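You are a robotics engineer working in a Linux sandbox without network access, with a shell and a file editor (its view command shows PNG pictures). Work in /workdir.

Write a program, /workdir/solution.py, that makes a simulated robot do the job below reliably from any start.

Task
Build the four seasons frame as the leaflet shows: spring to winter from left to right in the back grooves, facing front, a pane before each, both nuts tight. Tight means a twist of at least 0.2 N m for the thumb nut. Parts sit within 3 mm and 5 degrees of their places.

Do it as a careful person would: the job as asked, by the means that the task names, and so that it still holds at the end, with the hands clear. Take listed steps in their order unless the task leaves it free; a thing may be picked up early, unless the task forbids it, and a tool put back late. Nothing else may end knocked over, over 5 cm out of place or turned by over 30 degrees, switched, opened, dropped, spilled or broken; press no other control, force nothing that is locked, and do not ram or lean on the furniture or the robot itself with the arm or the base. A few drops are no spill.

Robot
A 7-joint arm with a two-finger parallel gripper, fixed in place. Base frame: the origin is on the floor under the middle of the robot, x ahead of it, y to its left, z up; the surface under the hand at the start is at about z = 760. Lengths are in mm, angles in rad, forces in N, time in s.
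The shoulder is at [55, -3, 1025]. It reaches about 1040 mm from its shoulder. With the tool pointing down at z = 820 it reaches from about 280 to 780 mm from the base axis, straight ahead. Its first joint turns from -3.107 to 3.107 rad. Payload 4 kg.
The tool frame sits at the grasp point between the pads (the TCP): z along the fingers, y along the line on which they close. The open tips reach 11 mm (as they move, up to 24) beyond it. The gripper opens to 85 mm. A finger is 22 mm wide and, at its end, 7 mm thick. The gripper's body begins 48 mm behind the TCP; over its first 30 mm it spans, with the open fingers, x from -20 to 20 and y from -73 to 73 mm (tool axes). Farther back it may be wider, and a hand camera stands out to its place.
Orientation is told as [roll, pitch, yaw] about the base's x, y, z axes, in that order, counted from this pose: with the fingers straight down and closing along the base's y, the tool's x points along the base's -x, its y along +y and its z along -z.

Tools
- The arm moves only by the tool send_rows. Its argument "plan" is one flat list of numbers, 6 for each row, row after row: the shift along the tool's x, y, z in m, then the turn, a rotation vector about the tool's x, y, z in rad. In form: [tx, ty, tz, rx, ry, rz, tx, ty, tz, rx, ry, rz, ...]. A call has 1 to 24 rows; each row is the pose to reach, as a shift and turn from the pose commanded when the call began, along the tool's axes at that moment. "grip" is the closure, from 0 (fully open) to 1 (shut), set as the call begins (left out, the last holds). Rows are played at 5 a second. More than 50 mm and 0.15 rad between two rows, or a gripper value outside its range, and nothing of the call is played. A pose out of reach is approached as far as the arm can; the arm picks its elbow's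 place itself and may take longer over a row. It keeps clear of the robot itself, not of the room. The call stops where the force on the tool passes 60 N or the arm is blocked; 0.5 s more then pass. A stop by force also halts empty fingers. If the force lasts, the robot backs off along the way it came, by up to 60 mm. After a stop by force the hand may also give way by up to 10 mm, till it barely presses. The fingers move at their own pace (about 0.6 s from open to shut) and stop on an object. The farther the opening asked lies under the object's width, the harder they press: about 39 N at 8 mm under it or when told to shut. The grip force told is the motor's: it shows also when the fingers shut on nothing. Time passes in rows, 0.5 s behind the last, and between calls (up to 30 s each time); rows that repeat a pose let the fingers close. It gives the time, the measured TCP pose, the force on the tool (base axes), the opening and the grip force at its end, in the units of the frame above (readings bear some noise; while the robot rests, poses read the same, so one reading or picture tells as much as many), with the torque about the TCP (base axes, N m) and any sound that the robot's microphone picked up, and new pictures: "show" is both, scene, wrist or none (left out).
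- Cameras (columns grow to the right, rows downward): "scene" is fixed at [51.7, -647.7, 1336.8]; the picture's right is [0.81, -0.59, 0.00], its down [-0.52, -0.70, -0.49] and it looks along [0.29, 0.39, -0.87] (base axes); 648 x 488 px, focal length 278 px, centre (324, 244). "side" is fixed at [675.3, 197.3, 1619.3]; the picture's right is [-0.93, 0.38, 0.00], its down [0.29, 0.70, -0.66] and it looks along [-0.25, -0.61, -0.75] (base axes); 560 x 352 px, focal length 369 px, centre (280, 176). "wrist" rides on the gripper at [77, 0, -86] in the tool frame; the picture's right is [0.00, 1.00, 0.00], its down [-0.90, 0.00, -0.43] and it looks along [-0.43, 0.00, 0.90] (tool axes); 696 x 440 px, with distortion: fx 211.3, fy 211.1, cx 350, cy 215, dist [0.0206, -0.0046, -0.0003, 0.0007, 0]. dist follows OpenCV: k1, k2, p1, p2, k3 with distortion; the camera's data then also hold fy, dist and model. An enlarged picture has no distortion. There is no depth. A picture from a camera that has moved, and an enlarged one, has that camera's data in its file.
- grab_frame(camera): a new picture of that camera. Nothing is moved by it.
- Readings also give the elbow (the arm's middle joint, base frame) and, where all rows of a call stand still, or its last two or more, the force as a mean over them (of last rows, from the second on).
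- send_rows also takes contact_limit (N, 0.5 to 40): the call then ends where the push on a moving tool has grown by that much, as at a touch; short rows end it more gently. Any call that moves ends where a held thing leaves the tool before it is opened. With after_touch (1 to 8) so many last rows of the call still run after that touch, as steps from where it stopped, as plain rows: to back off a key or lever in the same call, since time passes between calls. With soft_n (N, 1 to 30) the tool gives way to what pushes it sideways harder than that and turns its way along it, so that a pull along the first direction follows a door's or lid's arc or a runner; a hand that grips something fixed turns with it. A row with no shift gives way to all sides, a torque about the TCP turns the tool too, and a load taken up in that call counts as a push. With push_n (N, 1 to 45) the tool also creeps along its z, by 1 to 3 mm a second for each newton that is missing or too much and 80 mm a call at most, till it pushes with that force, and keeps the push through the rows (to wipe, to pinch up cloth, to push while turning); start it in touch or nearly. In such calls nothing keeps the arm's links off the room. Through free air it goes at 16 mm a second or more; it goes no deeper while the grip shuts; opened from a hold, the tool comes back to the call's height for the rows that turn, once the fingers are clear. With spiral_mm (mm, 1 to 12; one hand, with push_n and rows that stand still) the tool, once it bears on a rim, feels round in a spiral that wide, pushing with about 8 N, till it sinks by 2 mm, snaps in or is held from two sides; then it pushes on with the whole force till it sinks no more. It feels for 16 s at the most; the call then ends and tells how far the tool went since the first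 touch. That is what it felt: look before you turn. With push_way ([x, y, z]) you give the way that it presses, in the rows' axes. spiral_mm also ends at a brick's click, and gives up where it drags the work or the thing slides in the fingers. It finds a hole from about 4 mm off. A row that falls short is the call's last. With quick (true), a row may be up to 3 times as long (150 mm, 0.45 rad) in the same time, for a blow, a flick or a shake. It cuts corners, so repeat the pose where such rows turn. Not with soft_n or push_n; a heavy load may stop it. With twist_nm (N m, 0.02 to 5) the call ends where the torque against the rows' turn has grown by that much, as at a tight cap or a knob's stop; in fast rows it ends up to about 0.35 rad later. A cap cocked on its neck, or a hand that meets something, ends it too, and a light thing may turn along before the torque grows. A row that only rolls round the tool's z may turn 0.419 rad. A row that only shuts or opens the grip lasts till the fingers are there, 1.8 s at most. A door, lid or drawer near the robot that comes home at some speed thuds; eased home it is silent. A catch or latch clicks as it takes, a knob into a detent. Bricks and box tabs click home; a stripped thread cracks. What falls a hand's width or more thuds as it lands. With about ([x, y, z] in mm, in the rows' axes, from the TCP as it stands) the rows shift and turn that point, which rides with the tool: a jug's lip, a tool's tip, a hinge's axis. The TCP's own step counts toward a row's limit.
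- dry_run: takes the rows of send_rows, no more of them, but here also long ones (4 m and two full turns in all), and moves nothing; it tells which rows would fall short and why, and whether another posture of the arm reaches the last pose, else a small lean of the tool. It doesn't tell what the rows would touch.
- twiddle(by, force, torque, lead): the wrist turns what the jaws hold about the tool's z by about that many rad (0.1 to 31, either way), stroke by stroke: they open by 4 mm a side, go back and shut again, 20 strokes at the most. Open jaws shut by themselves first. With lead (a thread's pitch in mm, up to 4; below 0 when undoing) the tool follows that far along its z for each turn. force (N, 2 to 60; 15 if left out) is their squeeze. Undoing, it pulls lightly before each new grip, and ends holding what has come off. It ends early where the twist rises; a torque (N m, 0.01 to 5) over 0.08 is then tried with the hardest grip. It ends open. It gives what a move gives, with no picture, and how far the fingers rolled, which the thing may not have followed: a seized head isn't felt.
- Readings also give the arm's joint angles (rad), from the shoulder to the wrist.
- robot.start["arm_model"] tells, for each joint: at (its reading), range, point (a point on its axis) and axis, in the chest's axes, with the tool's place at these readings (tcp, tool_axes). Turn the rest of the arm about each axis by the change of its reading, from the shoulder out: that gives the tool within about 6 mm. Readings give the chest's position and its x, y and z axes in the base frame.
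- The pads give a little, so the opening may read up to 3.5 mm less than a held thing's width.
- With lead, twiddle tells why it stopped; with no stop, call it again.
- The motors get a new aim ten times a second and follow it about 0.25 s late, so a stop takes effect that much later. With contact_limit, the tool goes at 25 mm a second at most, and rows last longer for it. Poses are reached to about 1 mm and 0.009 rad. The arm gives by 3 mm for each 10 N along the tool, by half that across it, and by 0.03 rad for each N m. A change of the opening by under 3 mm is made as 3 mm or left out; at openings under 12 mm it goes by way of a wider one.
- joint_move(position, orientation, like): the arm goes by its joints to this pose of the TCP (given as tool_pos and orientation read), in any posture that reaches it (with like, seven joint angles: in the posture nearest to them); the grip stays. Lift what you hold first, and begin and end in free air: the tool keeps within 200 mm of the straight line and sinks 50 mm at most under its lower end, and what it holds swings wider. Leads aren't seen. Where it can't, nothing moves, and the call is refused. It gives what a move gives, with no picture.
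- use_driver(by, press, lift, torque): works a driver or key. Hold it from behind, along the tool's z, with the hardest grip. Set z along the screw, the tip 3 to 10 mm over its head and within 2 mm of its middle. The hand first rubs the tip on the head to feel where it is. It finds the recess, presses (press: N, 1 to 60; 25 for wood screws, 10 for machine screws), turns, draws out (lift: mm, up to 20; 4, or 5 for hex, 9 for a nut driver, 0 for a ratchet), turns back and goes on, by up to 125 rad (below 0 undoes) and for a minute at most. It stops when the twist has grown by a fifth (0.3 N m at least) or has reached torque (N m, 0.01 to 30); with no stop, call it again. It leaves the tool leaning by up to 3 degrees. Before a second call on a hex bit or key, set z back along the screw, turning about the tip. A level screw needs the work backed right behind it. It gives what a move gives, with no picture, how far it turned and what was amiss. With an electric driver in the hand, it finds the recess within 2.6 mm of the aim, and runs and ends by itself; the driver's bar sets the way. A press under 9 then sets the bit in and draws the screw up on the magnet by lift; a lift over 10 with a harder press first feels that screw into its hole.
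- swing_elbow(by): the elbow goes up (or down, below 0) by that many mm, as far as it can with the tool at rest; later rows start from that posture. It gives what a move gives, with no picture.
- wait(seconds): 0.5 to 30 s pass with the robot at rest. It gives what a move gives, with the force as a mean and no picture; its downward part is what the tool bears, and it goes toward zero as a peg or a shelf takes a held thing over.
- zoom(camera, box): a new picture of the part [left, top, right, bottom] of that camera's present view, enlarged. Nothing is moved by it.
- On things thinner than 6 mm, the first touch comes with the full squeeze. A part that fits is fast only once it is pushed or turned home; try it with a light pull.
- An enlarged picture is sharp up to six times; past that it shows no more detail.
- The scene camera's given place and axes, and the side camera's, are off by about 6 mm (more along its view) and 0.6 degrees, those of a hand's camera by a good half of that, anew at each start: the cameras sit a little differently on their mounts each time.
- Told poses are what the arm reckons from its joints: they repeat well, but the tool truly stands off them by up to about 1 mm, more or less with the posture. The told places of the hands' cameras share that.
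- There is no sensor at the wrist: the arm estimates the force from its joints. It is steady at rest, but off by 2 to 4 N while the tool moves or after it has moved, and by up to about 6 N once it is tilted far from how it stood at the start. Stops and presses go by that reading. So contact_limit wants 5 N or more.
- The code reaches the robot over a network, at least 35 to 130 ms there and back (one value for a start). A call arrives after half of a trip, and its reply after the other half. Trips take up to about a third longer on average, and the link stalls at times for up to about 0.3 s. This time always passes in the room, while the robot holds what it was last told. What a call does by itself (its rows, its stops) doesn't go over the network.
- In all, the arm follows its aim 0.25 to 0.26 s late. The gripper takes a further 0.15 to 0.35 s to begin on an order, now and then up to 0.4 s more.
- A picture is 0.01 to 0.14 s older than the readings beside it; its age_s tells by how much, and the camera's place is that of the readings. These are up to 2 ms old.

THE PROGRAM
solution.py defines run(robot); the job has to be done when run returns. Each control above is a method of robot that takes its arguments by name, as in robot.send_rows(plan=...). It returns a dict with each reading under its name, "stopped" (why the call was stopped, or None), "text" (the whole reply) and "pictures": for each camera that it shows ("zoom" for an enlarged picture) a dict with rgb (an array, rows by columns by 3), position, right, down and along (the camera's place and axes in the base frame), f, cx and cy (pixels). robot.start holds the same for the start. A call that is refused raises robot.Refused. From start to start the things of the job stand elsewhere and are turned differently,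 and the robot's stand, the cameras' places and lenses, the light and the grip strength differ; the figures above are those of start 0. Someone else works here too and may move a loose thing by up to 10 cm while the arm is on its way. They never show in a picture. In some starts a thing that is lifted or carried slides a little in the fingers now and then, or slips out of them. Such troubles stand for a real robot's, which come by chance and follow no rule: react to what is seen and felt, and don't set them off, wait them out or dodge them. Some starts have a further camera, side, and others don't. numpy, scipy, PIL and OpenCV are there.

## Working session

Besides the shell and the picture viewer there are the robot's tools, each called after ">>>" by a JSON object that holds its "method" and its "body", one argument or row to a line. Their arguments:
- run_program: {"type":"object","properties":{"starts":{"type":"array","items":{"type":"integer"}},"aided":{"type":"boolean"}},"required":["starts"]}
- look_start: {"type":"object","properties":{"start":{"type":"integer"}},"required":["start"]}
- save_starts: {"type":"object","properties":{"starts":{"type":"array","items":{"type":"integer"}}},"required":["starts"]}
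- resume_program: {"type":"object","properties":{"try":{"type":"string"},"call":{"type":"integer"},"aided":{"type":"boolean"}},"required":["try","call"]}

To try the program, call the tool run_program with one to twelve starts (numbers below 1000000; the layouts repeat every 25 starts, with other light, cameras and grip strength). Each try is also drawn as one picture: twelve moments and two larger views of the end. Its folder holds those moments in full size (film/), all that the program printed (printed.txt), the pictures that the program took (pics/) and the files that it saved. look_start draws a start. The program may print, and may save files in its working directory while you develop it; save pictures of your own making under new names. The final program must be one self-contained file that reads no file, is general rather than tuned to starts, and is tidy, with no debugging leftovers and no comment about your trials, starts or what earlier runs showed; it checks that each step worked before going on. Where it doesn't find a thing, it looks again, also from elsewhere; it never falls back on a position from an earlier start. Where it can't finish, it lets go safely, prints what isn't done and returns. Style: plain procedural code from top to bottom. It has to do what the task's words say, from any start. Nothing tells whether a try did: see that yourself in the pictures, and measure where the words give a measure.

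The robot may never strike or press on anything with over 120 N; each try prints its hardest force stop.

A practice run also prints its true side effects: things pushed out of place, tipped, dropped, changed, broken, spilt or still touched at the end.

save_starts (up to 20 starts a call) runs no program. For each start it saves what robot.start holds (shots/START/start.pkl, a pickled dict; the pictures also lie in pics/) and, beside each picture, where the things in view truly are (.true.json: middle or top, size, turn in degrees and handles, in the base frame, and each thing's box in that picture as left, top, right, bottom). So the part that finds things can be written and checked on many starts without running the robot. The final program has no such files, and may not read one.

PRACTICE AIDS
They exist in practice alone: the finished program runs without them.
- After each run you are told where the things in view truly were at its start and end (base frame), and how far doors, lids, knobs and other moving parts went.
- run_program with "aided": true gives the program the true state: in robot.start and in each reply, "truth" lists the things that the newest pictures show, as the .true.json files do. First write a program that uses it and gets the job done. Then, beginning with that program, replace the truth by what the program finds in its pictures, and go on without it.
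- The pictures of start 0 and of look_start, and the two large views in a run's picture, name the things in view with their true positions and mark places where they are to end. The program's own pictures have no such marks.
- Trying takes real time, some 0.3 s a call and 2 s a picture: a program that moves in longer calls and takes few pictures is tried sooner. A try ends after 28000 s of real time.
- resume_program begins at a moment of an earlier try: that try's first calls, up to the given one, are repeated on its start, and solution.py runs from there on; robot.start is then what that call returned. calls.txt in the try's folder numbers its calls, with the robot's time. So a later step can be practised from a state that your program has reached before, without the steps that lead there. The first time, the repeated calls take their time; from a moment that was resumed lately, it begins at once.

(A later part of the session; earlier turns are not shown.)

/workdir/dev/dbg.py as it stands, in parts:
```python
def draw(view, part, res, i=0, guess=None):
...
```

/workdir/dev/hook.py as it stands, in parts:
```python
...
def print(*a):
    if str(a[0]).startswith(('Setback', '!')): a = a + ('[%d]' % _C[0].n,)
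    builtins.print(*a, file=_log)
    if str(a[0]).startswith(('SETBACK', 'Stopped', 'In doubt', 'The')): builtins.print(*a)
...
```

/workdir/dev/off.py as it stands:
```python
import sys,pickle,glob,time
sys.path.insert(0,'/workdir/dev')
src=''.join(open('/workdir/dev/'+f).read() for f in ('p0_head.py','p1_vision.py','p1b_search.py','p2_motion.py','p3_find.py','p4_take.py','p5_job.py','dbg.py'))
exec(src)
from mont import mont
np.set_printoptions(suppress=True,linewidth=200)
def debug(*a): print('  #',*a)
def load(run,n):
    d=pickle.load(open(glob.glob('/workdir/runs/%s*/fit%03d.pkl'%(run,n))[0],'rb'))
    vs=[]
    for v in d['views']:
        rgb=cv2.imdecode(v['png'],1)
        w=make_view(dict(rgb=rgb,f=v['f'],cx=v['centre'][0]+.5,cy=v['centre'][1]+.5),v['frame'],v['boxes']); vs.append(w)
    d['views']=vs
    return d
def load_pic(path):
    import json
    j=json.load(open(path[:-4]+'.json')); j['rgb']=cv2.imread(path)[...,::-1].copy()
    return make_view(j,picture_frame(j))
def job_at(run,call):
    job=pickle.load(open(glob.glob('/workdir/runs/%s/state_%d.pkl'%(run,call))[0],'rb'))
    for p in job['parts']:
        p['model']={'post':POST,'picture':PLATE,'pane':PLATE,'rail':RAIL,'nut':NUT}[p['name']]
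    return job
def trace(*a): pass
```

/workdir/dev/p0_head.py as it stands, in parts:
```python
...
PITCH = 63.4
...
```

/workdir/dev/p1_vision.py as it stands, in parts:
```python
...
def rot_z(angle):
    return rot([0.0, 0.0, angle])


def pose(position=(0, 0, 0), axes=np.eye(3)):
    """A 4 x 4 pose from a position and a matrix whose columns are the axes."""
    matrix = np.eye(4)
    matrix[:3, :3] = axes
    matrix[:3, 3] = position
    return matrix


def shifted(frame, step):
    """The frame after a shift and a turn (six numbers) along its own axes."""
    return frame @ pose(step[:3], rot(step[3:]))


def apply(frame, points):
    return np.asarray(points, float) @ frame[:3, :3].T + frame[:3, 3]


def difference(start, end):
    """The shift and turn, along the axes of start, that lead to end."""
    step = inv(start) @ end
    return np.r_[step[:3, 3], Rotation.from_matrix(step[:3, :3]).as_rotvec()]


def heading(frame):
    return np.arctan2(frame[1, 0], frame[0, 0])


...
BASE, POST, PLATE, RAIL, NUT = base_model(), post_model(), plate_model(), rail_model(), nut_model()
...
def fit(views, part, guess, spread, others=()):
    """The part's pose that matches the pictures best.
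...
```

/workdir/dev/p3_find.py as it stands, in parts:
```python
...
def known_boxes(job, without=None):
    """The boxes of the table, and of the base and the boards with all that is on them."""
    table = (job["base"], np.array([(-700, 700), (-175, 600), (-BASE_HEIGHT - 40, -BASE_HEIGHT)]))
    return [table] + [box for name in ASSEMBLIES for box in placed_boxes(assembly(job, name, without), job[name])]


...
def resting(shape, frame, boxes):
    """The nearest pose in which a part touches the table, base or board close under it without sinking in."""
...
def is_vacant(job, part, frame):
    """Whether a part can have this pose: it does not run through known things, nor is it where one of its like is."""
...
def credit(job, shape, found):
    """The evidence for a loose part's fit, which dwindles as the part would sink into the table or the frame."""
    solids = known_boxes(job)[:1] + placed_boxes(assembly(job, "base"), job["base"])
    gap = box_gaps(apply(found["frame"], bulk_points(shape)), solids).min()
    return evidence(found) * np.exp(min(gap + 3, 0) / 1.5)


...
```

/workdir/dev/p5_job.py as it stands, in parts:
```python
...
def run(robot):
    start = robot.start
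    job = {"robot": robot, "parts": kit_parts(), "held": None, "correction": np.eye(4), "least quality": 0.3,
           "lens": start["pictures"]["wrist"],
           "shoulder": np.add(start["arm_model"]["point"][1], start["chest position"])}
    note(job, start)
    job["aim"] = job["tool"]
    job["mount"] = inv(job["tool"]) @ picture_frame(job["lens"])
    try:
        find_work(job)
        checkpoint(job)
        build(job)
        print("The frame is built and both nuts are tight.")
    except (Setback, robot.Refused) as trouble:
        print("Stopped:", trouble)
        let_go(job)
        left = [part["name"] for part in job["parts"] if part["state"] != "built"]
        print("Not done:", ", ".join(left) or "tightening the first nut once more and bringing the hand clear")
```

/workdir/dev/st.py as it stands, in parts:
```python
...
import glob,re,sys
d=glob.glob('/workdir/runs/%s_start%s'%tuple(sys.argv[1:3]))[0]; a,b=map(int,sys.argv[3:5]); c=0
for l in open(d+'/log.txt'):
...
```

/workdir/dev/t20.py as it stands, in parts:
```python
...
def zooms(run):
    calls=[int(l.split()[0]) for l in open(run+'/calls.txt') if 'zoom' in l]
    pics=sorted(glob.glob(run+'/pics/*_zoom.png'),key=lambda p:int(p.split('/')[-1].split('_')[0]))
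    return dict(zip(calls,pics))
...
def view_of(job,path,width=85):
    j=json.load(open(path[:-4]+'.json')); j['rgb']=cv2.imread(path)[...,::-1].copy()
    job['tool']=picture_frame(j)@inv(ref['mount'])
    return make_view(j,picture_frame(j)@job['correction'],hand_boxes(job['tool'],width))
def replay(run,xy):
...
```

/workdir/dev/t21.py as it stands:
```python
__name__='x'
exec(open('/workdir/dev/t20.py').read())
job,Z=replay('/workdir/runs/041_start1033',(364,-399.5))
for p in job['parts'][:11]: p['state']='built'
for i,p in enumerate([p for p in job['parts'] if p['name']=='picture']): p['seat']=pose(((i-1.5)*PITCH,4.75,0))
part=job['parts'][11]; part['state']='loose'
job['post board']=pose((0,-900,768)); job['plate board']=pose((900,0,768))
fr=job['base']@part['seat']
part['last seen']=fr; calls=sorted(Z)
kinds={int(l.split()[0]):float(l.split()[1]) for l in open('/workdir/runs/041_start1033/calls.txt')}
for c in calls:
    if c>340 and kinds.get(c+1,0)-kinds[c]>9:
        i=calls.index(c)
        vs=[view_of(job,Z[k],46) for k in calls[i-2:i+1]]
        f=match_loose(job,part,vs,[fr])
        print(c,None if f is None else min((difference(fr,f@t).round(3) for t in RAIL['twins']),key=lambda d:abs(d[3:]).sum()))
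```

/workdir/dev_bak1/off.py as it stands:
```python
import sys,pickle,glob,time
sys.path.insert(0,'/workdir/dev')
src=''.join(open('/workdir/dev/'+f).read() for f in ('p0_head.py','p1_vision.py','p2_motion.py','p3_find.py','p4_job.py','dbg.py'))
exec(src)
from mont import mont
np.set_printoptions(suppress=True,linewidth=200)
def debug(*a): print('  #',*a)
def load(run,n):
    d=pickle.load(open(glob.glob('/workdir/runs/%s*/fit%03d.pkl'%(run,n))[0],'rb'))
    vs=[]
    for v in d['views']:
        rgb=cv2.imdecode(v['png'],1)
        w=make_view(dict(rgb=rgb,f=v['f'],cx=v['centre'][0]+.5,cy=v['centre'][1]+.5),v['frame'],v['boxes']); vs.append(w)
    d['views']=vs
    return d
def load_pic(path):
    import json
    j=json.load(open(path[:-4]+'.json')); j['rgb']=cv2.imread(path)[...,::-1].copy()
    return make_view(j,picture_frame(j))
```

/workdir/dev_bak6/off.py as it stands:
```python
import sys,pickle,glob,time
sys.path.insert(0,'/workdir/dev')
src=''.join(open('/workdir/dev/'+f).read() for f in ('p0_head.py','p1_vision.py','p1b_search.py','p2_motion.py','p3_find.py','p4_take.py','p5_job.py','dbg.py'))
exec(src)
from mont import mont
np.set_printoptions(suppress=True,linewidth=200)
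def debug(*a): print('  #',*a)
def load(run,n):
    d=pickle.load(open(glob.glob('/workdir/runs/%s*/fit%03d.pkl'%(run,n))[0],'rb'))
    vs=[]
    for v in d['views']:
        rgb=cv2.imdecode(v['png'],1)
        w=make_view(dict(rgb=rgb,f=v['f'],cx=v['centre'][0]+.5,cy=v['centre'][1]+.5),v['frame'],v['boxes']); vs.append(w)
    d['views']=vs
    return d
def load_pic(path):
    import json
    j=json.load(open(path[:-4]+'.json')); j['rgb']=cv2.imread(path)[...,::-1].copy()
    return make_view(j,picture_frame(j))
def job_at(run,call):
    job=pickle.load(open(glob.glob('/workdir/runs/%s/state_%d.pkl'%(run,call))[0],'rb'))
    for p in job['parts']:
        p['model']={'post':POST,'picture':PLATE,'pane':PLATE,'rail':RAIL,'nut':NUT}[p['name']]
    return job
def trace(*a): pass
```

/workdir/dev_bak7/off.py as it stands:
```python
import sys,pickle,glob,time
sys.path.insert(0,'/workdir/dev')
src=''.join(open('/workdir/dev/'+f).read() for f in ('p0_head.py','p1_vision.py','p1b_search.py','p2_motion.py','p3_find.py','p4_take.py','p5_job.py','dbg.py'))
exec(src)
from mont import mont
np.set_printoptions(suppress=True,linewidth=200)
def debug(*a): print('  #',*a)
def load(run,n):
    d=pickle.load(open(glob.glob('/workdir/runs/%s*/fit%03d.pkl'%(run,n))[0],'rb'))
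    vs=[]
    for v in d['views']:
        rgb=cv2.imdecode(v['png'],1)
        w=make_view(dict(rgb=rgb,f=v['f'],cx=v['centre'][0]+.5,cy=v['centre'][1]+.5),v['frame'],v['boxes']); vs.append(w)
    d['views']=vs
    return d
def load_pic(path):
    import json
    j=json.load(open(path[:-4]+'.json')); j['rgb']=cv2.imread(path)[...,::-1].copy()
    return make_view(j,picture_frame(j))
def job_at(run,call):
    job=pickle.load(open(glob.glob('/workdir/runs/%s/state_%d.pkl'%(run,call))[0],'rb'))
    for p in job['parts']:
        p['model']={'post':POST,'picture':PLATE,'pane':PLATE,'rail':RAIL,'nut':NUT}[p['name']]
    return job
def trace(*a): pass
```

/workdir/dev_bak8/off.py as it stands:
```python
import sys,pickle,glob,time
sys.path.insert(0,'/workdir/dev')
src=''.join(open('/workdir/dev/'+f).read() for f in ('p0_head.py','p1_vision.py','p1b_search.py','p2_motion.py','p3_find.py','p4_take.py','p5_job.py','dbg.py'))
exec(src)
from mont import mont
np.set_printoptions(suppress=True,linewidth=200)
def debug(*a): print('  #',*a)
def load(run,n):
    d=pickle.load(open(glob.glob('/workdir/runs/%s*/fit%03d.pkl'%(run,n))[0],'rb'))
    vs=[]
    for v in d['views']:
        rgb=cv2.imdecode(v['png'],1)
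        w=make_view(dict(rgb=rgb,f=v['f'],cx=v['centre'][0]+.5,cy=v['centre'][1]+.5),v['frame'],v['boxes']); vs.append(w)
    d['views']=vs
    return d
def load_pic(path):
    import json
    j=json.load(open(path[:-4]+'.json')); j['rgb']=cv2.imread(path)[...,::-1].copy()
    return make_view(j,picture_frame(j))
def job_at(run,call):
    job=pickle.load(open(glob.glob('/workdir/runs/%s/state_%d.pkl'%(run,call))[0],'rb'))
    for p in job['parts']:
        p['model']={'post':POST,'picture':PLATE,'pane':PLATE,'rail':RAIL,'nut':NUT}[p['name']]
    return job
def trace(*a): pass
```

```bash
cd /workdir && sed '/^for c in calls/,$d' dev/t21.py > dev/t22.py && cat >> dev/t22.py <<'E'
vs=[view_of(job,Z[k],46) for k in (345,347,349)]
boxes=known_boxes(job); sizes=np.ptp(RAIL['bulk'],axis=1)
spread=np.r_[np.maximum(3,sizes/45),np.where(sizes==sizes.max(),0.08,3/sizes.max())]
for s in (1,.25,.05):
    f=fit(vs,RAIL,fr,s*spread,boxes); print(s,f['quality'],f['count'],difference(fr,f['frame']).round(3),credit(job,RAIL,f),is_vacant(job,part,f['frame']))
    print('  resting',difference(fr,resting(RAIL,f['frame'],boxes)).round(3))
    if s!=.25: cv2.imwrite('/tmp/b%d.png'%(s==1),np.vstack([draw(v,RAIL,f,i)[...,::-1] for i,v in enumerate(vs)]))
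cv2.imwrite('/tmp/a.png',np.hstack([cv2.imread('/tmp/b%d.png'%i) for i in (1,0)]))
E
python dev/t22.py; sed -n '/^def fit(/,/^def [a-z_]*(/p' dev/p1_vision.py;  sed -n '/^def evidence(/,/^def [a-z_]*(/p' dev/p*.py
```

```text
1 0.4283539764073883 246 [-0.175 -0.341 -3.732 -0.016 -0.     0.   ] 11.004407191694968 True
  resting [-0.177 -0.263 -3.733 -0.    -0.     0.   ]
0.25 0.3874907553790086 244 [-0.004 -0.26  -3.482  0.01  -0.001  0.001] 9.384496390151627 True
  resting [-0.008 -0.308 -3.482  0.    -0.     0.001]
0.05 0.2507804290460617 248 [ 0.003 -0.464 -0.344  0.001  0.    -0.   ] 3.911403355451323 True
  resting [ 0.003 -0.47  -0.344  0.     0.    -0.   ]
def fit(views, part, guess, spread, others=()):
    """The part's pose that matches the pictures best.

    spread tells how far the guess may be off along and about the part's axes.
    The result's quality is the share of the visible edges that the pictures show.
    """
    spread = np.maximum(np.array(spread, float), 1e-5)
    nothing = {"frame": guess, "quality": 0.0, "count": 0}
    pieces = gather_pieces(views, part, guess, others, 4)
    if pieces is None:
        return nothing
    sweep = np.linalg.norm(pieces["jacobian"] * spread, axis=1)
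    reach = int(np.clip(3 * np.percentile(sweep, 90) + 6, 8, 150))
    pieces = gather_pieces(views, part, guess, others, reach)
    blur = max(1.0, np.median(sweep) / 7)
    landscape = grey_dilation(pieces["strength"], structure=np.zeros((1, 2 * int(blur) + 1)))
    landscape = gaussian_filter1d(landscape, blur, axis=1)
    trials = np.random.default_rng(0).normal(size=(6000, 6)) * 1.2
    trials[0] = 0
    columns = np.clip(np.rint((trials * spread) @ pieces["jacobian"].T).astype(int) + reach, 0, 2 * reach)
    scores = landscape[np.arange(len(landscape)), columns].sum(1)
    best_score, best_step = -np.inf, None
    for index in np.r_[0, np.argsort(-scores)[:24]]:
        step, support, _ = settle(pieces, trials[index] * spread, np.zeros(6), spread,
                                  blur * np.array([2, 1.5, 1, 0.7, 0.4, 0, 0]))
        score = support.sum() - 0.01 * len(support) * np.sum((step / spread) ** 2) / 2
        if score > best_score:
            best_score, best_step = score, step
    frame = shifted(guess, best_step)
    for _ in range(2):
        pieces = gather_pieces(views, part, frame, others, 10)
        if pieces is None:
            return nothing
        step, support, offset = settle(pieces, np.zeros(6), difference(frame, guess), spread, (2, 1.5, 1, 0))
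        frame = shifted(frame, step)
    quality = support.sum() / pieces["weight"].sum() / part.get("clarity", 1)
    return {"frame": frame, "quality": quality, "count": len(support), "support": support, "pieces": pieces,
            "matches": pieces["pixels"] + offset[:, None] * pieces["normal"]}


def evidence(found):
def evidence(found):
    """How strongly the pictures speak for a fit, to compare it with others."""
    return found["quality"] ** 3 * found["count"]


# ---------------------------------------------------------------- searching pictures for a part in any pose

def line_maps(view, lines, width):
```

View /tmp/a.png

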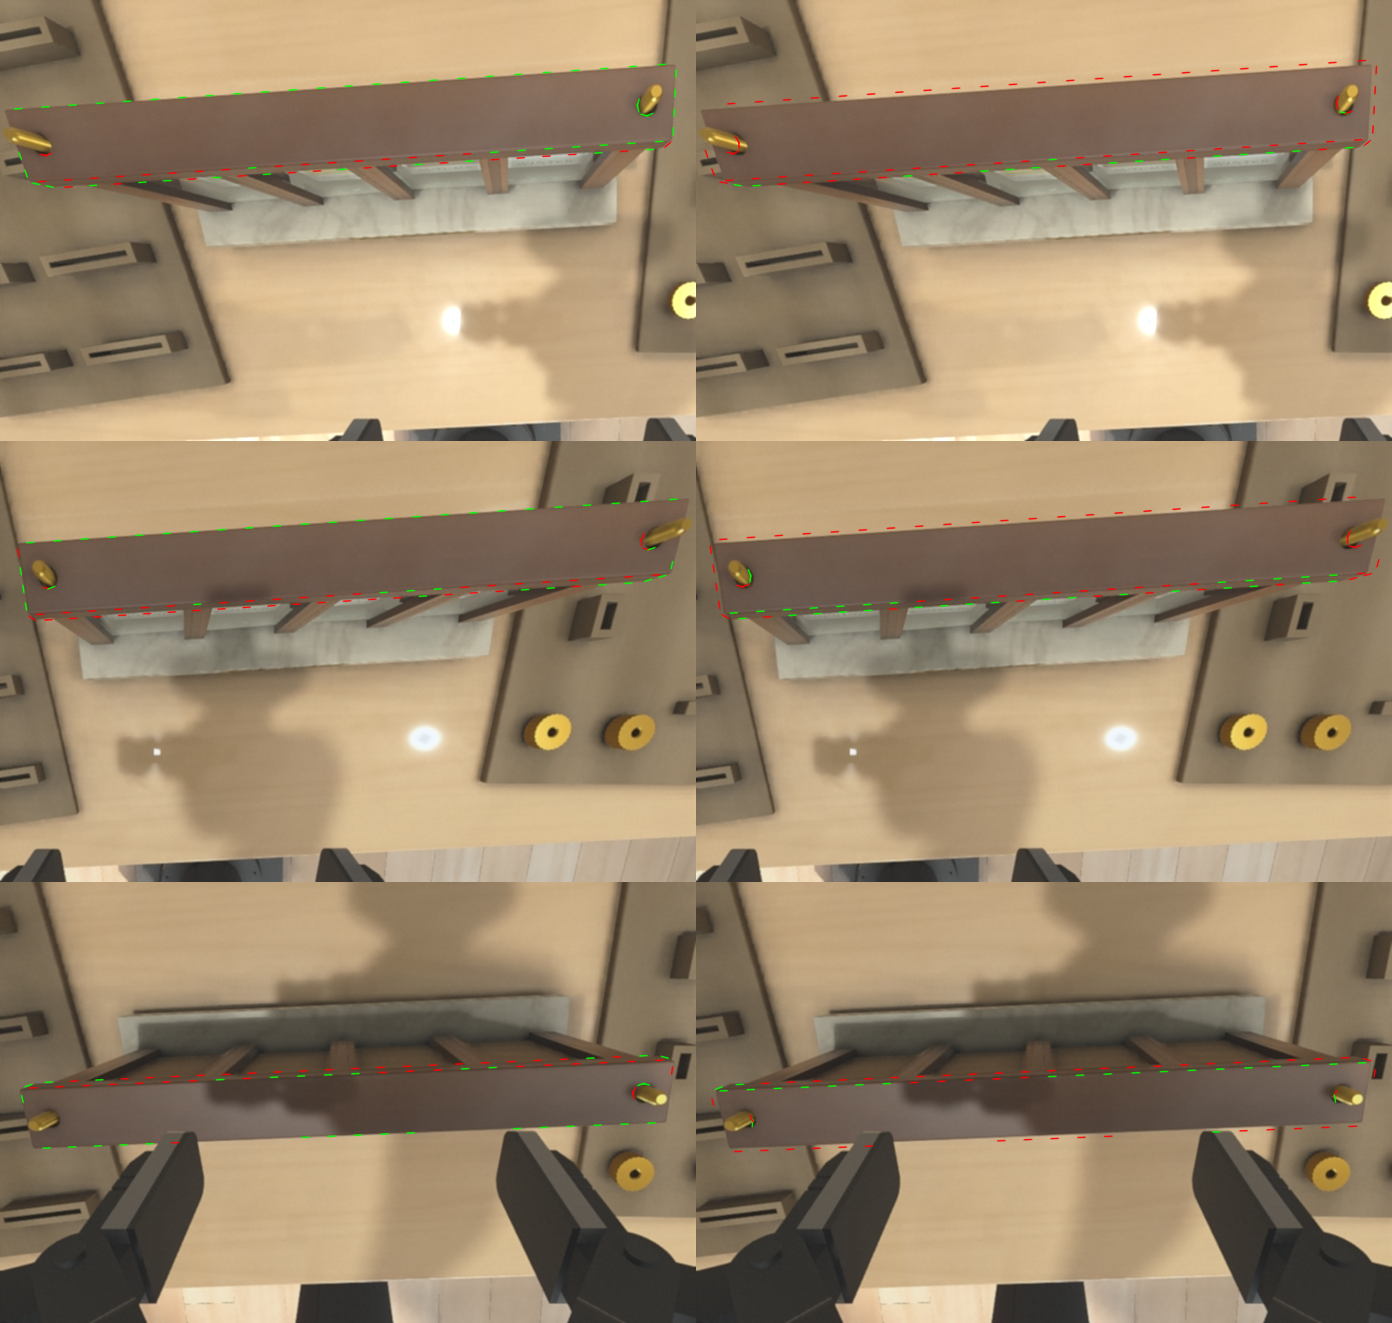

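```bash
cd /workdir && cat > dev/t23.py <<'E'
__name__='x'
exec(open('/workdir/dev/t20.py').read())
import multiprocessing as mp
_fit=fit
def one(run):
    global fit,debug
    debug=lambda *a:None
    Z=zooms(run); order=sorted(Z)
    j0=dict(correction=np.eye(4))
    for c in order:
        view_of(j0,Z[c])
        if abs(j0['tool'][2,3]-1010)<3: break
    qs=[]
    def fit(*a,**k):
        r=_fit(*a,**k); qs.append(round(r['quality'],2)); return r
    job,Z=replay(run,j0['tool'][:2,3])
    fit=_fit
    for p in job['parts'][:11]: p['state']='built'
    for i,p in enumerate([p for p in job['parts'] if p['name']=='picture']): p['seat']=pose(((i-1.5)*PITCH,4.75,0))
    part=job['parts'][11]; fr=job['base']@part['seat']; z=None
    for c in order[60:]:
        j=json.load(open(Z[c][:-4]+'.json'))
        if np.linalg.norm(apply(inv(job['base']),j['position'])-(0,-8,290))<14:
            f=fit([view_of(job,Z[c],46)],RAIL,fr,(1.5,2,6,.01,.05,.012),known_boxes(job,part)); z=difference(fr,f['frame'])[:3].round(1); break
    return '%s base %s corr %s rail %s q %s'%(run[-4:],job['base'][:2,3].round(1),(difference(np.eye(4),job['correction'])*[1,1,1,1e3,1e3,1e3]).round(1),z,np.array(qs))
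import os
for run in sorted(glob.glob('/workdir/runs/03[25]_*')+glob.glob('/workdir/runs/041_*')): print(one(run),flush=True)
E
time python dev/t23.py
```

```text
1000 base [ 470.1 -436. ] corr [ 0.6 -1.8 -0.9 -3.7 -5.2  2.5] rail [-0.2  0.2 -1.6] q [0.7  0.63 0.61 0.73 0.61 0.69 0.65]
1001 base [ 363.5 -470.6] corr [ 1.8 -1.2 -5.4  1.5 -3.8 -3.8] rail [-0.2  0.3 -1.2] q [0.71 0.62 0.69 0.72 0.59 0.68 0.62]
1002 base [ 470.4 -293.4] corr [-0.4 -2.4 -0.6  2.6 -0.5 -2. ] rail [-0.6  0.7 -0.9] q [0.74 0.67 0.72 0.75 0.7  0.73 0.65]
1003 base [ 506.5 -400.2] corr [ 1.  -2.2  3.1 -3.2  5.1 -5. ] rail [-0.5 -1.2  0. ] q [0.73 0.64 0.71 0.76 0.69 0.7  0.66]
1004 base [ 364.5 -470.1] corr [ 0.3 -0.5  0.1 -0.3 -9.6  8.6] rail [ 0.1  0.5 -0.9] q [0.66 0.59 0.62 0.65 0.61 0.61 0.59]
1005 base [ 400.3 -435.3] corr [ 2.2 -3.3 -1.9  1.9  0.6  1.5] rail [-0.6  0.1  0.4] q [0.67 0.61 0.68 0.7  0.58 0.64 0.65]
1006 base [ 434.8 -399.2] corr [ 0.1 -3.8 -2.4 -1.  -3.3  1.1] rail [-0.2 -0.5 -1.5] q [0.71 0.63 0.7  0.74 0.71 0.69 0.69]
1007 base [ 436. -330.] corr [ 2.6 -2.   3.1  0.4  4.9  8.2] rail [ 0.2 -0.1 -0.1] q [0.7  0.64 0.68 0.72 0.65 0.7  0.67]
1008 base [ 364.  -399.5] corr [ 1.4 -4.   1.5  3.1  1.2  3.6] rail [-0.4  0.8 -0.8] q [0.71 0.61 0.72 0.69 0.63 0.66 0.67]
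1009 base [ 400.  -364.6] corr [-3.  -1.8 -7.9  2.9  1.4  3.4] rail [ 0.4  0.2 -0.8] q [0.74 0.65 0.67 0.77 0.61 0.73 0.72]
1010 base [ 434.  -399.7] corr [ 1.8 -2.2 -3.   8.7  0.7  6.4] rail [ 0.2  0.2 -1.6] q [0.67 0.59 0.69 0.7  0.62 0.63 0.65]
1011 base [ 505.2 -399. ] corr [ 2.1 -0.3 -2.9 -0.8  1.3  0.8] rail [-0.2  0.4 -1.8] q [0.65 0.57 0.61 0.67 0.53 0.62 0.62]
1012 base [ 435.  -470.5] corr [ 0.7 -3.6 -3.  -2.9  4.   1.4] rail [-0.2  0.5 -1. ] q [0.7  0.63 0.67 0.73 0.64 0.66 0.68]
1013 base [ 434.3 -470.8] corr [ 1.9 -3.3  5.   2.   1.4  2.4] rail [ 0.3  0.3 -0.8] q [0.74 0.66 0.76 0.76 0.65 0.74 0.69]
1014 base [ 364. -470.] corr [-1.7 -1.   5.7  2.8 -4.7 -2.2] rail [-0.5  0.6 -1.4] q [0.73 0.66 0.76 0.75 0.67 0.7  0.7 ]
1015 base [ 434.8 -399.3] corr [-1.5  0.5 -1.9 -1.6  1.8  2.9] rail [-0.   0.1 -1.3] q [0.6  0.57 0.56 0.65 0.58 0.62 0.58]
1016 base [ 434.8 -399.8] corr [ 3.6 -0.2 -0.3 -0.1  0.4 -4.3] rail [-0.4 -0.2 -1. ] q [0.67 0.61 0.64 0.69 0.65 0.66 0.6 ]
1017 base [ 435.  -470.6] corr [-0.4 -0.6  2.3  7.9 11.   2.7] rail [-0.5 -0.5 -0.7] q [0.68 0.6  0.71 0.72 0.66 0.68 0.68]
1018 base [ 328.3 -434.8] corr [-1.6 -0.2 -3.9  8.  -0.1  1.2] rail [ 0.2  0.5 -2. ] q [0.67 0.57 0.64 0.7  0.53 0.63 0.61]
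1019 base [ 505.3 -399.8] corr [ 3.1 -2.4 -5.5 -3.3 -1.8  0.5] rail [ 0.1  0.5 -5.4] q [0.64 0.56 0.59 0.68 0.63 0.65 0.62]
1020 base [ 505.2 -328.5] corr [ 1.1 -2.7 -3.4  0.4 -0.3 -2.3] rail [ 0.5 -0.6  0.1] q [0.71 0.64 0.68 0.75 0.64 0.7  0.66]
1021 base [ 364.1 -469.6] corr [ 3.   3.   0.2 -5.1 -3.9  0.6] rail [ 0.6  0.5 -0.8] q [0.74 0.66 0.67 0.77 0.7  0.72 0.73]
1022 base [ 506.  -328.1] corr [ 2.  -2.1  4.   5.1 -1.3  2.4] rail [ 0.1 -0.2 -0.5] q [0.63 0.56 0.67 0.68 0.55 0.64 0.65]
1023 base [ 470.6 -293.4] corr [ 0.7 -3.6  3.9 -9.9 -0.3 -4.7] rail [-0.7 -0.  -1. ] q [0.74 0.63 0.67 0.73 0.72 0.72 0.67]
1024 base [ 505.3 -401. ] corr [-0.1 -4.9  0.1  1.7 -3.8 -4.2] rail [0.5 0.6 0.3] q [0.72 0.64 0.73 0.75 0.74 0.69 0.72]
1025 base [ 469.9 -434.7] corr [ 0.4 -0.6 -4.8 -1.5  2.1 -3.4] rail [-0.3  0.7 -1.6] q [0.74 0.66 0.69 0.77 0.69 0.7  0.65]
1026 base [ 364.4 -470.1] corr [-0.6 -4.6  6.9  1.5 -7.8  4.1] rail [-0.4 -0.4 -0.7] q [0.61 0.53 0.63 0.62 0.47 0.57 0.56]
1027 base [ 470.  -293.7] corr [ 2.3  0.2  4.  -5.3 -1.9 -3.4] rail [-0.2  0.1 -0.5] q [0.75 0.67 0.7  0.75 0.69 0.74 0.7 ]
1028 base [ 505.  -399.3] corr [-0.1  0.3  8.1 -0.4  5.  -1.2] rail [ 0.1  0.  -1.2] q [0.75 0.67 0.75 0.77 0.68 0.73 0.73]
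1029 base [ 363.6 -470.4] corr [ 2.4 -1.1  3.1  0.9 -1.7  3. ] rail [-0.2  0.1 -1.7] q [0.72 0.65 0.71 0.72 0.61 0.68 0.69]
1030 base [ 398.8 -434.9] corr [ 2.1 -3.6 -2.2  0.7  3.4 -1.6] rail [-0.5  0.5 -0.9] q [0.72 0.65 0.73 0.72 0.65 0.67 0.7 ]
1031 base [ 434.9 -400. ] corr [-2.  -1.8  0.6 -5.6 -0.5 -4.3] rail [ 0.3 -0.8 -0.4] q [0.74 0.69 0.68 0.77 0.67 0.69 0.68]
1032 base [ 434.2 -329.6] corr [ 1.9  0.1 -2.7  9.4  4.5 -2.1] rail [-0.9  0.7 -0.3] q [0.7  0.61 0.71 0.71 0.56 0.69 0.66]
1033 base [ 361.4 -399.8] corr [-0.   0.9 -0.3 -6.3 -6.   3.3] rail [ 0.1  0.  -3.5] q [0.64 0.57 0.59 0.67 0.54 0.59 0.56]
1034 base [ 399.8 -365.1] corr [ 2.2 -2.8 -0.1  1.9 -4.2 -1.8] rail [ 0.3  0.4 -0.5] q [0.64 0.59 0.63 0.66 0.6  0.65 0.6 ]
1035 base [ 434.4 -399.9] corr [ 3.8 -4.7 -2.7 -3.2  4.9 -5.7] rail [ 0.1  0.7 -1.9] q [0.73 0.64 0.7  0.73 0.63 0.7  0.67]
real	1m41.736s
user	1m45.298s
sys	0m2.723s
```

```bash
cd /workdir; cat > dev/t24.py <<'E'
__name__='x'
exec(open('/workdir/dev/t20.py').read())
_fit=fit
run=glob.glob('/workdir/runs/%s'%sys.argv[1])[0]
Z=zooms(run); order=sorted(Z)
j0=dict(correction=np.eye(4))
for c in order:
    view_of(j0,Z[c])
    if abs(j0['tool'][2,3]-1010)<3: break
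print(j0['tool'][:3,3],np.degrees(heading(j0['tool'])))
R=[]
def fit(v,m,g,*a,**k):
    r=_fit(v,m,g,*a,**k); R.append((v[0],r)); print(round(r['quality'],2),r['count'],(difference(g,r['frame'])*[1,1,1,1e3,1e3,1e3]).round(1)); return r
job,Z=replay(run,j0['tool'][:2,3])
ims=[draw(v,BASE,r,0)[...,::-1] for v,r in R]
cv2.imwrite('/tmp/a.png',np.vstack([np.hstack([ims[i],ims[j]]) for i,j in ((0,2),(3,4))]))
E
python dev/t24.py 032_start1008; python dev/t24.py 035_start1019; python dev/t24.py 041_start1033; sed -n '/^def base_model(/,/^def [a-z_]*(/p' dev/p*.py
```

```text
[ 362.06854166 -394.81029014 1009.59300525] -44.787226107096764
0.71 152 [-0.4  0.6  2.4 -2.2  1.8  2.9]
0.61 84 [ 5.6  2.6  2.6 -2.8 -6.6  2.2]
0.72 138 [-0.1  2.3  3.4 -2.2  2.   1.8]
0.69 80 [-1.7  6.8  2.5  2.3  2.2  2.7]
0.63 90 [ 1.1  8.5  2.5  1.4 -0.6  3.3]
0.66 86 [-2.7  6.5  1.3  1.1  2.2  2.6]
0.67 95 [-0.9  6.6  3.5  2.8  2.7  1.8]
[ 506.05032288 -397.77601178 1009.91187167] -45.247451982492414
0.64 150 [-0.5 -2.5 -5.1  3.3 -2.1 -0.1]
0.56 87 [ 5.6 -2.4 -5.   1.5 -1.  -0.4]
0.59 153 [-0.7 -3.7 -3.5  6.7 -1.3  0.3]
0.68 80 [-1.5  3.6 -4.9 -0.5 -2.8 -0.3]
0.63 93 [ 1.6  5.2 -5.3 -1.7 -1.7 -0.3]
0.65 86 [ 0.4  3.3 -6.  -1.5 -0.8 -0.4]
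0.62 97 [-3.   3.4 -3.9 -1.2 -0.9  0.4]
[ 363.17380575 -404.6733573  1009.74322505] -44.96672737287414
0.64 152 [-0.7 -2.2 -3.9  1.5 -4.8  2.7]
0.57 84 [-4.6 -3.1 -3.8 -1.9  1.6  2.3]
0.59 153 [-1.2 -2.6 -4.   4.1 -3.   4. ]
0.67 80 [ 0.6 -5.4 -2.4 -4.9 -5.4  2.6]
0.54 93 [ -2.1  -7.8  -3.2 -10.5  -6.5   3.7]
0.59 86 [ 1.7 -6.7 -2.2 -7.5 -4.6  0.9]
0.56 102 [-0.5 -6.5 -4.  -7.9 -8.6  3.2]
def base_model():
    """Origin: the middle of the top face; x to the right and y to the back."""
    edges = rectangle(-144.9, 144.9, -BASE_HALF_WIDTH, BASE_HALF_WIDTH, 0)
    boxes = [(-145, 145, -BASE_HALF_WIDTH, BASE_HALF_WIDTH, -20, 0)]
    for x in MORTISES:
        edges += rectangle(x - 3.4, x + 3.4, -8.4, 8.4, 0)
    for side in (-1, 1):
        tip, core, back = (side * (2 * PITCH + d) for d in (-7, -3, 9))
        more_edges, more_boxes = ribs(core, tip, 0, POST_TOP)
        edges += more_edges + uprights([back], (-12, 12), 0, POST_TOP)
        for z in (0, POST_TOP):
            edges += [((tip, y, z), (back, y, z)) for y in (-12, 12)] + [((back, -12, z), (back, 12, z))]
        stud = side * STUD_X
        boxes += more_boxes + [(min(core, back), max(core, back), -12, 12, 0, POST_TOP),
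                               (stud - 3.5, stud + 3.5, -3.5, 3.5, POST_TOP, STUD_TOP)]
    return model(edges, boxes)


def plate_model():
```

View /tmp/a.png

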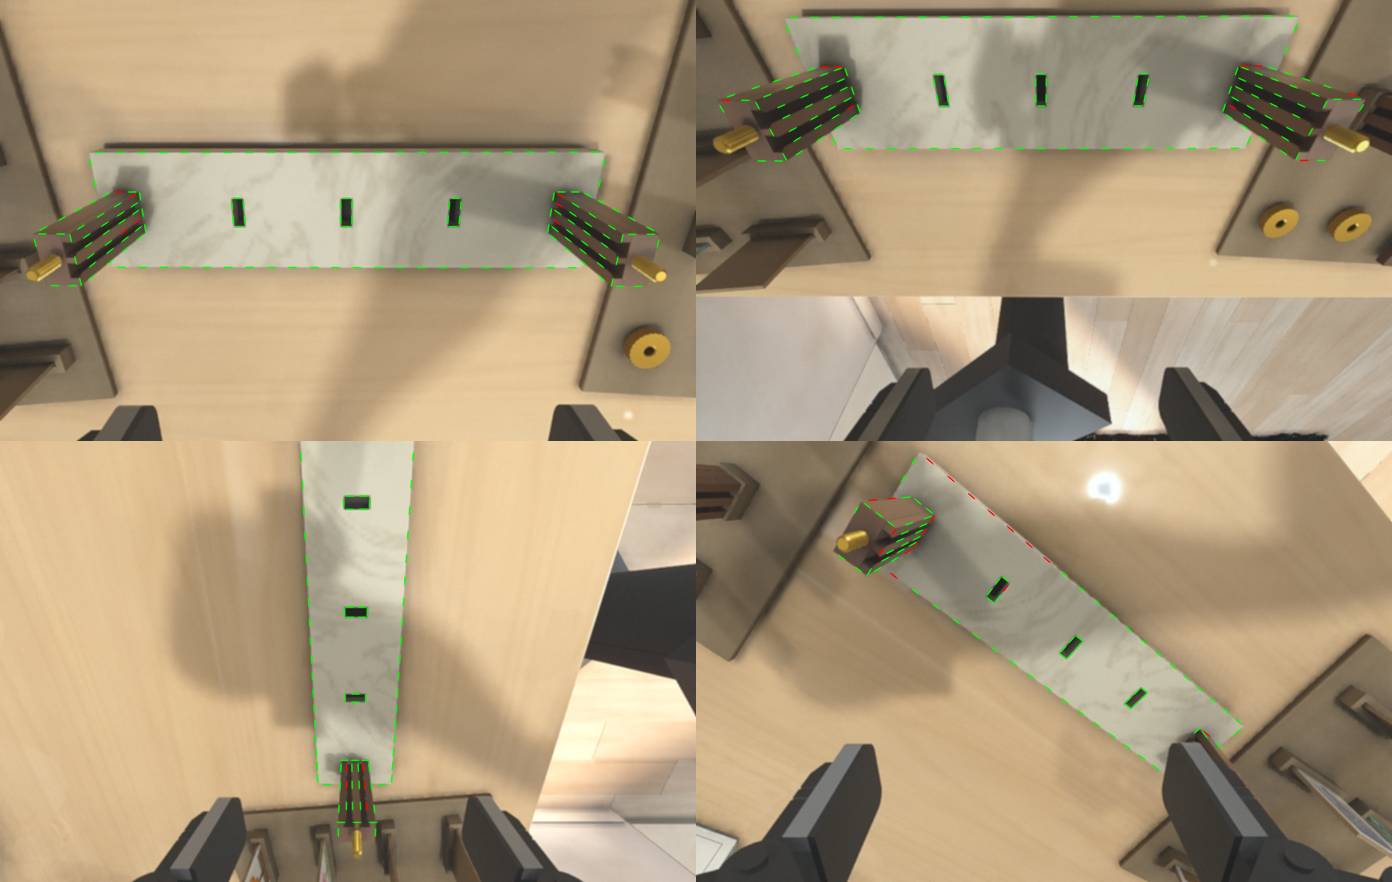

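```bash
cd /workdir && cat > dev/t25.py <<'E'
__name__='x'
exec(open('/workdir/dev/t20.py').read())
debug=lambda *a:None
_ls=least_squares
def least_squares(f,x0,**k):
    a=_ls(f,x0,**k)
    b=_ls(f,_ls(f,x0,x_scale='jac').x,**k)
    print(run[-4:],'status',a.status,a.nfev,round(a.cost,1),'| two-stage',b.status,b.nfev,round(b.cost,1),(b.x-a.x)[[0,1,2,6,7,8]].round(2),flush=True)
    return a
for run in sorted(glob.glob('/workdir/runs/035_*')+glob.glob('/workdir/runs/041_*')):
    Z=zooms(run); j0=dict(correction=np.eye(4))
    for c in sorted(Z):
        view_of(j0,Z[c])
        if abs(j0['tool'][2,3]-1010)<3: break
    replay(run,j0['tool'][:2,3])
E
python dev/t25.py; grep -n "least_squares(" dev/p*.py
```

```text
1012 status 2 12 45.2 | two-stage 2 4 45.2 [-0. -0.  0.  0. -0. -0.]
1013 status 2 14 29.2 | two-stage 2 3 29.2 [ 0.  0. -0. -0.  0.  0.]
1014 status 2 14 29.3 | two-stage 2 6 29.3 [ 0. -0.  0. -0. -0. -0.]
1015 status 2 12 57.7 | two-stage 2 3 57.7 [-0.  0. -0. -0.  0.  0.]
1016 status 2 14 42.4 | two-stage 4 10 42.4 [ 0. -0. -0.  0. -0.  0.]
1017 status 2 15 48.8 | two-stage 2 5 48.8 [ 0.  0. -0. -0.  0.  0.]
1018 status 2 15 70.6 | two-stage 2 5 70.6 [-0.  0. -0. -0.  0.  0.]
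1019 status 2 12 60.1 | two-stage 2 5 60.1 [-0.  0. -0. -0. -0.  0.]
1020 status 2 14 46.7 | two-stage 2 4 46.7 [ 0. -0.  0.  0. -0. -0.]
1021 status 2 16 46.8 | two-stage 2 5 46.8 [-0. -0. -0.  0.  0.  0.]
1022 status 2 14 58.3 | two-stage 2 4 58.3 [-0.  0.  0.  0.  0. -0.]
1023 status 2 13 52.6 | two-stage 2 5 52.6 [ 0. -0.  0.  0. -0. -0.]
1024 status 2 14 32.9 | two-stage 2 4 32.9 [-0.  0. -0. -0.  0.  0.]
1025 status 2 13 40.6 | two-stage 2 5 40.6 [ 0. -0.  0.  0. -0. -0.]
1026 status 2 16 71.6 | two-stage 2 4 71.6 [ 0.  0.  0. -0. -0. -0.]
1027 status 2 15 32.8 | two-stage 2 3 32.8 [ 0.  0. -0. -0.  0.  0.]
1028 status 2 12 24.4 | two-stage 2 8 24.4 [ 0.  0. -0. -0.  0.  0.]
1029 status 2 17 37.7 | two-stage 2 4 37.7 [ 0. -0.  0.  0. -0. -0.]
1030 status 4 21 29.5 | two-stage 2 3 29.5 [-0.  0.  0.  0. -0. -0.]
1031 status 2 12 38.6 | two-stage 2 4 38.6 [-0. -0.  0.  0. -0. -0.]
1032 status 2 15 38.9 | two-stage 3 8 38.9 [-0.  0.  0.  0. -0. -0.]
1033 status 2 14 96.8 | two-stage 2 4 96.8 [ 0. -0.  0.  0. -0. -0.]
1034 status 2 14 50.1 | two-stage 2 8 50.1 [-0.  0. -0.  0.  0.  0.]
1035 status 2 15 47.9 | two-stage 2 6 47.9 [-0. -0.  0.  0. -0. -0.]
dev/p3_find.py:149:    x = least_squares(misses, np.zeros(12), loss="soft_l1", x_scale="jac").x
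dev/p3_find.py:261:    return shifted(frame, least_squares(misses, np.zeros(6), max_nfev=30).x * spread)
```

```bash
cd /workdir && cat > dev/t25.py <<'E'
__name__='x'
exec(open('/workdir/dev/t20.py').read())
debug=lambda *a:None
_ls=least_squares
S=np.array([1,1,1,1e3,1e3,1e3]*2)
def off(x):
    b=shifted(pose((*j0['tool'][:2,3],780),rot_z(np.radians(-135))),x[6:])[:2,3]
    g=np.array([364.1,-470.4]); u=(b-g)/35.355
    return ((u-np.round(u))*35.355).round(1)
def least_squares(f,x0,**k):
    a=_ls(f,x0,**k)
    m=np.array([1]*8+[0,0,0,1],bool)
    def g(y):
        x=np.zeros(12); x[m]=y; return f(x)
    b=_ls(g,np.zeros(9),**k); x=np.zeros(12); x[m]=b.x
    print(run[-4:],round(a.cost),'z,roll,pitch',(a.x*S)[8:11].round(1),'xy err',off(a.x),'| pinned',round(b.cost),off(x),'cam change',((x-a.x)*S)[:6].round(1),flush=True)
    return a
for run in sorted(glob.glob('/workdir/runs/03[25]_*')+glob.glob('/workdir/runs/041_*')):
    Z=zooms(run); j0=dict(correction=np.eye(4))
    for c in sorted(Z):
        view_of(j0,Z[c])
        if abs(j0['tool'][2,3]-1010)<3: break
    replay(run,j0['tool'][:2,3])
E
python dev/t25.py
```

```text
1000 46 z,roll,pitch [-1.5  1.8  0.3] xy err [-0. -1.] | pinned 69 [ 0. -1.] cam change [-0.1  1.1 -0.9  1.7  0.2  0.2]
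1001 42 z,roll,pitch [-0.8  0.3 -0.6] xy err [-0.6 -0.2] | pinned 48 [-0.6 -0.2] cam change [-0.   0.5 -0.4  0.7 -0.  -0.2]
1002 27 z,roll,pitch [-0.9 -0.2 -0.1] xy err [0.3 0.3] | pinned 36 [0.3 0.3] cam change [-0.   0.7 -0.4  1.1  0.  -0.1]
1003 55 z,roll,pitch [ 0.2  3.  -0.3] xy err [ 1.  -0.5] | pinned 61 [ 0.9 -0.5] cam change [-0.1 -0.4  0.  -1.   0.3  0.4]
1004 57 z,roll,pitch [-0.5  1.   0.1] xy err [0.4 0.3] | pinned 60 [0.4 0.3] cam change [-0.   0.3 -0.3  0.4  0.1  0.1]
1005 61 z,roll,pitch [0.7 1.9 0.4] xy err [ 0.9 -0.3] | pinned 67 [ 0.8 -0.3] cam change [-0.1 -0.7  0.3 -1.3  0.2  0.4]
1006 39 z,roll,pitch [-0.9  0.8  1.2] xy err [0.  0.4] | pinned 49 [0.  0.4] cam change [-0.1  0.7 -0.5  1.2  0.2  0.2]
1007 66 z,roll,pitch [-0.   3.7 -0.2] xy err [ 1.2 -1. ] | pinned 75 [ 1.2 -1. ] cam change [-0.1 -0.2 -0.1 -0.9  0.3  0.5]
1008 44 z,roll,pitch [-0.7  0.1 -0.9] xy err [-0.1  0.2] | pinned 49 [-0.   0.2] cam change [-0.   0.5 -0.4  0.7  0.  -0.1]
1009 36 z,roll,pitch [-0.6  0.6 -0.1] xy err [ 0.5 -0.3] | pinned 40 [ 0.6 -0.3] cam change [-0.   0.4 -0.3  0.5  0.1  0. ]
1010 47 z,roll,pitch [-1.  -0.5 -1.7] xy err [-0.9  0. ] | pinned 59 [-0.8  0. ] cam change [ 0.   0.7 -0.6  0.9 -0.  -0.4]
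1011 78 z,roll,pitch [-0.5 -0.6 -0.4] xy err [-0.3  0.7] | pinned 80 [-0.3  0.7] cam change [ 0.   0.4 -0.3  0.7 -0.1 -0.3]
1012 45 z,roll,pitch [-0.4  1.7 -0.3] xy err [ 0.2 -0.1] | pinned 49 [ 0.2 -0.1] cam change [-0.1  0.2 -0.2  0.   0.2  0.2]
1013 29 z,roll,pitch [-0.2  0.4 -0.6] xy err [-0.5 -0.4] | pinned 30 [-0.5 -0.4] cam change [-0.   0.1 -0.1 -0.   0.  -0.1]
1014 29 z,roll,pitch [-0.9 -0.6 -0.6] xy err [-0.1  0.4] | pinned 38 [-0.1  0.4] cam change [ 0.   0.7 -0.5  1.1 -0.1 -0.3]
1015 58 z,roll,pitch [-0.6 -0.3 -0.3] xy err [0.  0.4] | pinned 61 [0.1 0.4] cam change [ 0.   0.5 -0.3  0.8 -0.  -0.2]
1016 42 z,roll,pitch [-0.6  1.5 -0.1] xy err [-0.1 -0.1] | pinned 48 [-0.1 -0.1] cam change [-0.   0.3 -0.3  0.3  0.1  0.2]
1017 49 z,roll,pitch [-0.2  0.7  0.3] xy err [ 0.2 -0.2] | pinned 50 [ 0.2 -0.2] cam change [-0.   0.1 -0.1  0.2  0.1  0.2]
1018 71 z,roll,pitch [-1.5 -0.5 -1.1] xy err [-0.4  0.3] | pinned 89 [-0.4  0.3] cam change [-0.   1.1 -0.8  1.7  0.  -0.2]
1019 60 z,roll,pitch [-1.   0.3 -0.5] xy err [-0.3 -0.1] | pinned 68 [-0.2 -0.1] cam change [-0.   0.8 -0.5  1.2  0.  -0.1]
1020 47 z,roll,pitch [ 0.4 -0.3  0.4] xy err [-0.3  0.5] | pinned 49 [-0.3  0.5] cam change [ 0.  -0.3  0.2 -0.3 -0.   0.1]
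1021 47 z,roll,pitch [-0.1 -0.1  0.2] xy err [0.  0.8] | pinned 47 [0.  0.8] cam change [ 0.   0.1 -0.1  0.2 -0.  -0. ]
1022 58 z,roll,pitch [0.2 0.2 0.2] xy err [0.5 0.9] | pinned 59 [0.5 0.9] cam change [-0.  -0.2  0.1 -0.3  0.   0.1]
1023 53 z,roll,pitch [-0.4  2.5  0.4] xy err [0.4 0.2] | pinned 59 [0.4 0.2] cam change [-0.1  0.2 -0.3  0.1  0.2  0.3]
1024 33 z,roll,pitch [-0.   2.7 -0.6] xy err [-0.2 -1.3] | pinned 38 [-0.2 -1.3] cam change [-0.1 -0.3 -0.1 -0.9  0.3  0.3]
1025 41 z,roll,pitch [-1.3 -0.1 -0.6] xy err [-0.2  0.4] | pinned 57 [-0.2  0.4] cam change [ 0.   1.  -0.7  1.5 -0.1 -0.3]
1026 72 z,roll,pitch [ 0.5  0.  -0.2] xy err [0.3 0.3] | pinned 73 [0.3 0.3] cam change [ 0.  -0.4  0.2 -0.7  0.   0. ]
1027 33 z,roll,pitch [-0.6  0.3 -0. ] xy err [-0.2 -0.1] | pinned 37 [-0.2 -0.1] cam change [-0.   0.4 -0.3  0.6  0.  -0. ]
1028 24 z,roll,pitch [-0.5 -1.1 -0.4] xy err [-0.6  0.3] | pinned 29 [-0.5  0.3] cam change [ 0.   0.4 -0.3  0.8 -0.1 -0.3]
1029 38 z,roll,pitch [-1.  -0.7 -1.5] xy err [-0.5 -0. ] | pinned 50 [-0.4 -0. ] cam change [ 0.   0.8 -0.5  1.3 -0.1 -0.4]
1030 30 z,roll,pitch [-0.5 -0.3 -0.5] xy err [-0.7  0.1] | pinned 33 [-0.7  0.1] cam change [ 0.   0.4 -0.3  0.6 -0.  -0.2]
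1031 39 z,roll,pitch [-0.4  0.3 -0.1] xy err [ 0.1 -0.3] | pinned 40 [ 0.1 -0.3] cam change [-0.   0.3 -0.2  0.4  0.  -0. ]
1032 39 z,roll,pitch [ 0.1  0.2 -0.2] xy err [-0.6 -0.6] | pinned 39 [-0.7 -0.6] cam change [-0.  -0.1  0.  -0.2  0.  -0. ]
1033 97 z,roll,pitch [-2.3 -3.2 -3. ] xy err [-2.7 -0.1] | pinned 137 [-2.6 -0.1] cam change [ 0.2  1.9 -1.1  3.4 -0.6 -1. ]
1034 50 z,roll,pitch [-0.1  1.1  0.4] xy err [ 0.4 -0.7] | pinned 51 [ 0.3 -0.7] cam change [-0.   0.  -0.1 -0.   0.1  0.2]
1035 48 z,roll,pitch [-1.4  0.3 -1.1] xy err [-0.4 -0.2] | pinned 67 [-0.4 -0.2] cam change [-0.   0.9 -0.8  1.3 -0.  -0.2]
```

```bash
cd /workdir && cp -r dev dev_bak9 && cat dev/ed.py && sed -n 236,275p dev/p5_job.py && cat dev/noscrew.py
```

```text
def edit(p,f):
    p='/workdir/dev/'+p+'.py'; s=open(p).read(); t=f(s); open(p,'w').write(t)
def sub(s,a,b):
    assert a in s, a[:60]
    return s.replace(a,b)
def cut(s,a,b,new):
    i=s.index(a); j=s.index(b,i) if b else len(s); return s[:i]+new+s[j:]
    stud = stud_top(job, part)
    return tool_pose(apply(stud, (0, 0, height + fingertip(2 * NUT_RADIUS) - NUT_GRIP)), heading(stud))


def nut_height(job, part):
    """Looks at a stud from above. Tells how far its nut's top lies over its own, or None if it has no nut."""
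    stud = stud_top(job, part)
    travel(job, over_stud(job, part, NUT_HEIGHT + 22), grip=closure(44))
    found = fit([look(job, around(stud[:3, 3], 28))], NUT, raised(stud, 7), (0.5, 0.5, 4, 0.005, 0.005, 0))
    debug('nut height', found["frame"][2, 3] - stud[2, 3])
    return found["frame"][2, 3] - stud[2, 3] if found["quality"] > 0.35 else None


def screw_down(job, part, stopped):
    """Turns the nut on a stud down until it bears on the rail, then tightens it. Tells whether that worked."""
    for _ in range(8):
        height = nut_height(job, part)
        if height is None:
            return False
        glide(job, [over_stud(job, part, height + 8)], 15, grip=closure(36))
        align(job, over_stud(job, part, height), (0, 0, fingertip(2 * NUT_RADIUS)))
        if stopped and height < NUT_TOP - STUD_TOP + 2.2:
            debug('before', truth_nut(job, stud_top(job, part)))
            twiddle(job, 1.0, FINAL_TORQUE, force=60)
            debug('after', truth_nut(job, stud_top(job, part)))
            glide(job, [raised(job["aim"], 50)], grip=closure(44))
            return True
        stopped = twiddle(job, 31.0, RUN_DOWN_TORQUE)
    return False


def fit_nut(job, part):
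    """One attempt at a thumb nut. Tells whether it is now tight."""
    if part["state"] == "stored" or nut_height(job, part) is None:
        if not take_nut(job, part):
            return False
        part["state"] = "loose"
        set_nut_on_stud(job, part)
        twiddle(job, 6.0, RUN_DOWN_TORQUE)
    return screw_down(job, part, part["state"] == "built")


def twiddle(job, angle, torque, **options):
    set_opening(job, 40)
def screw_down(job, part, stopped):
    glide(job, [raised(job["aim"], 50)], grip=closure(44))
    return True
```

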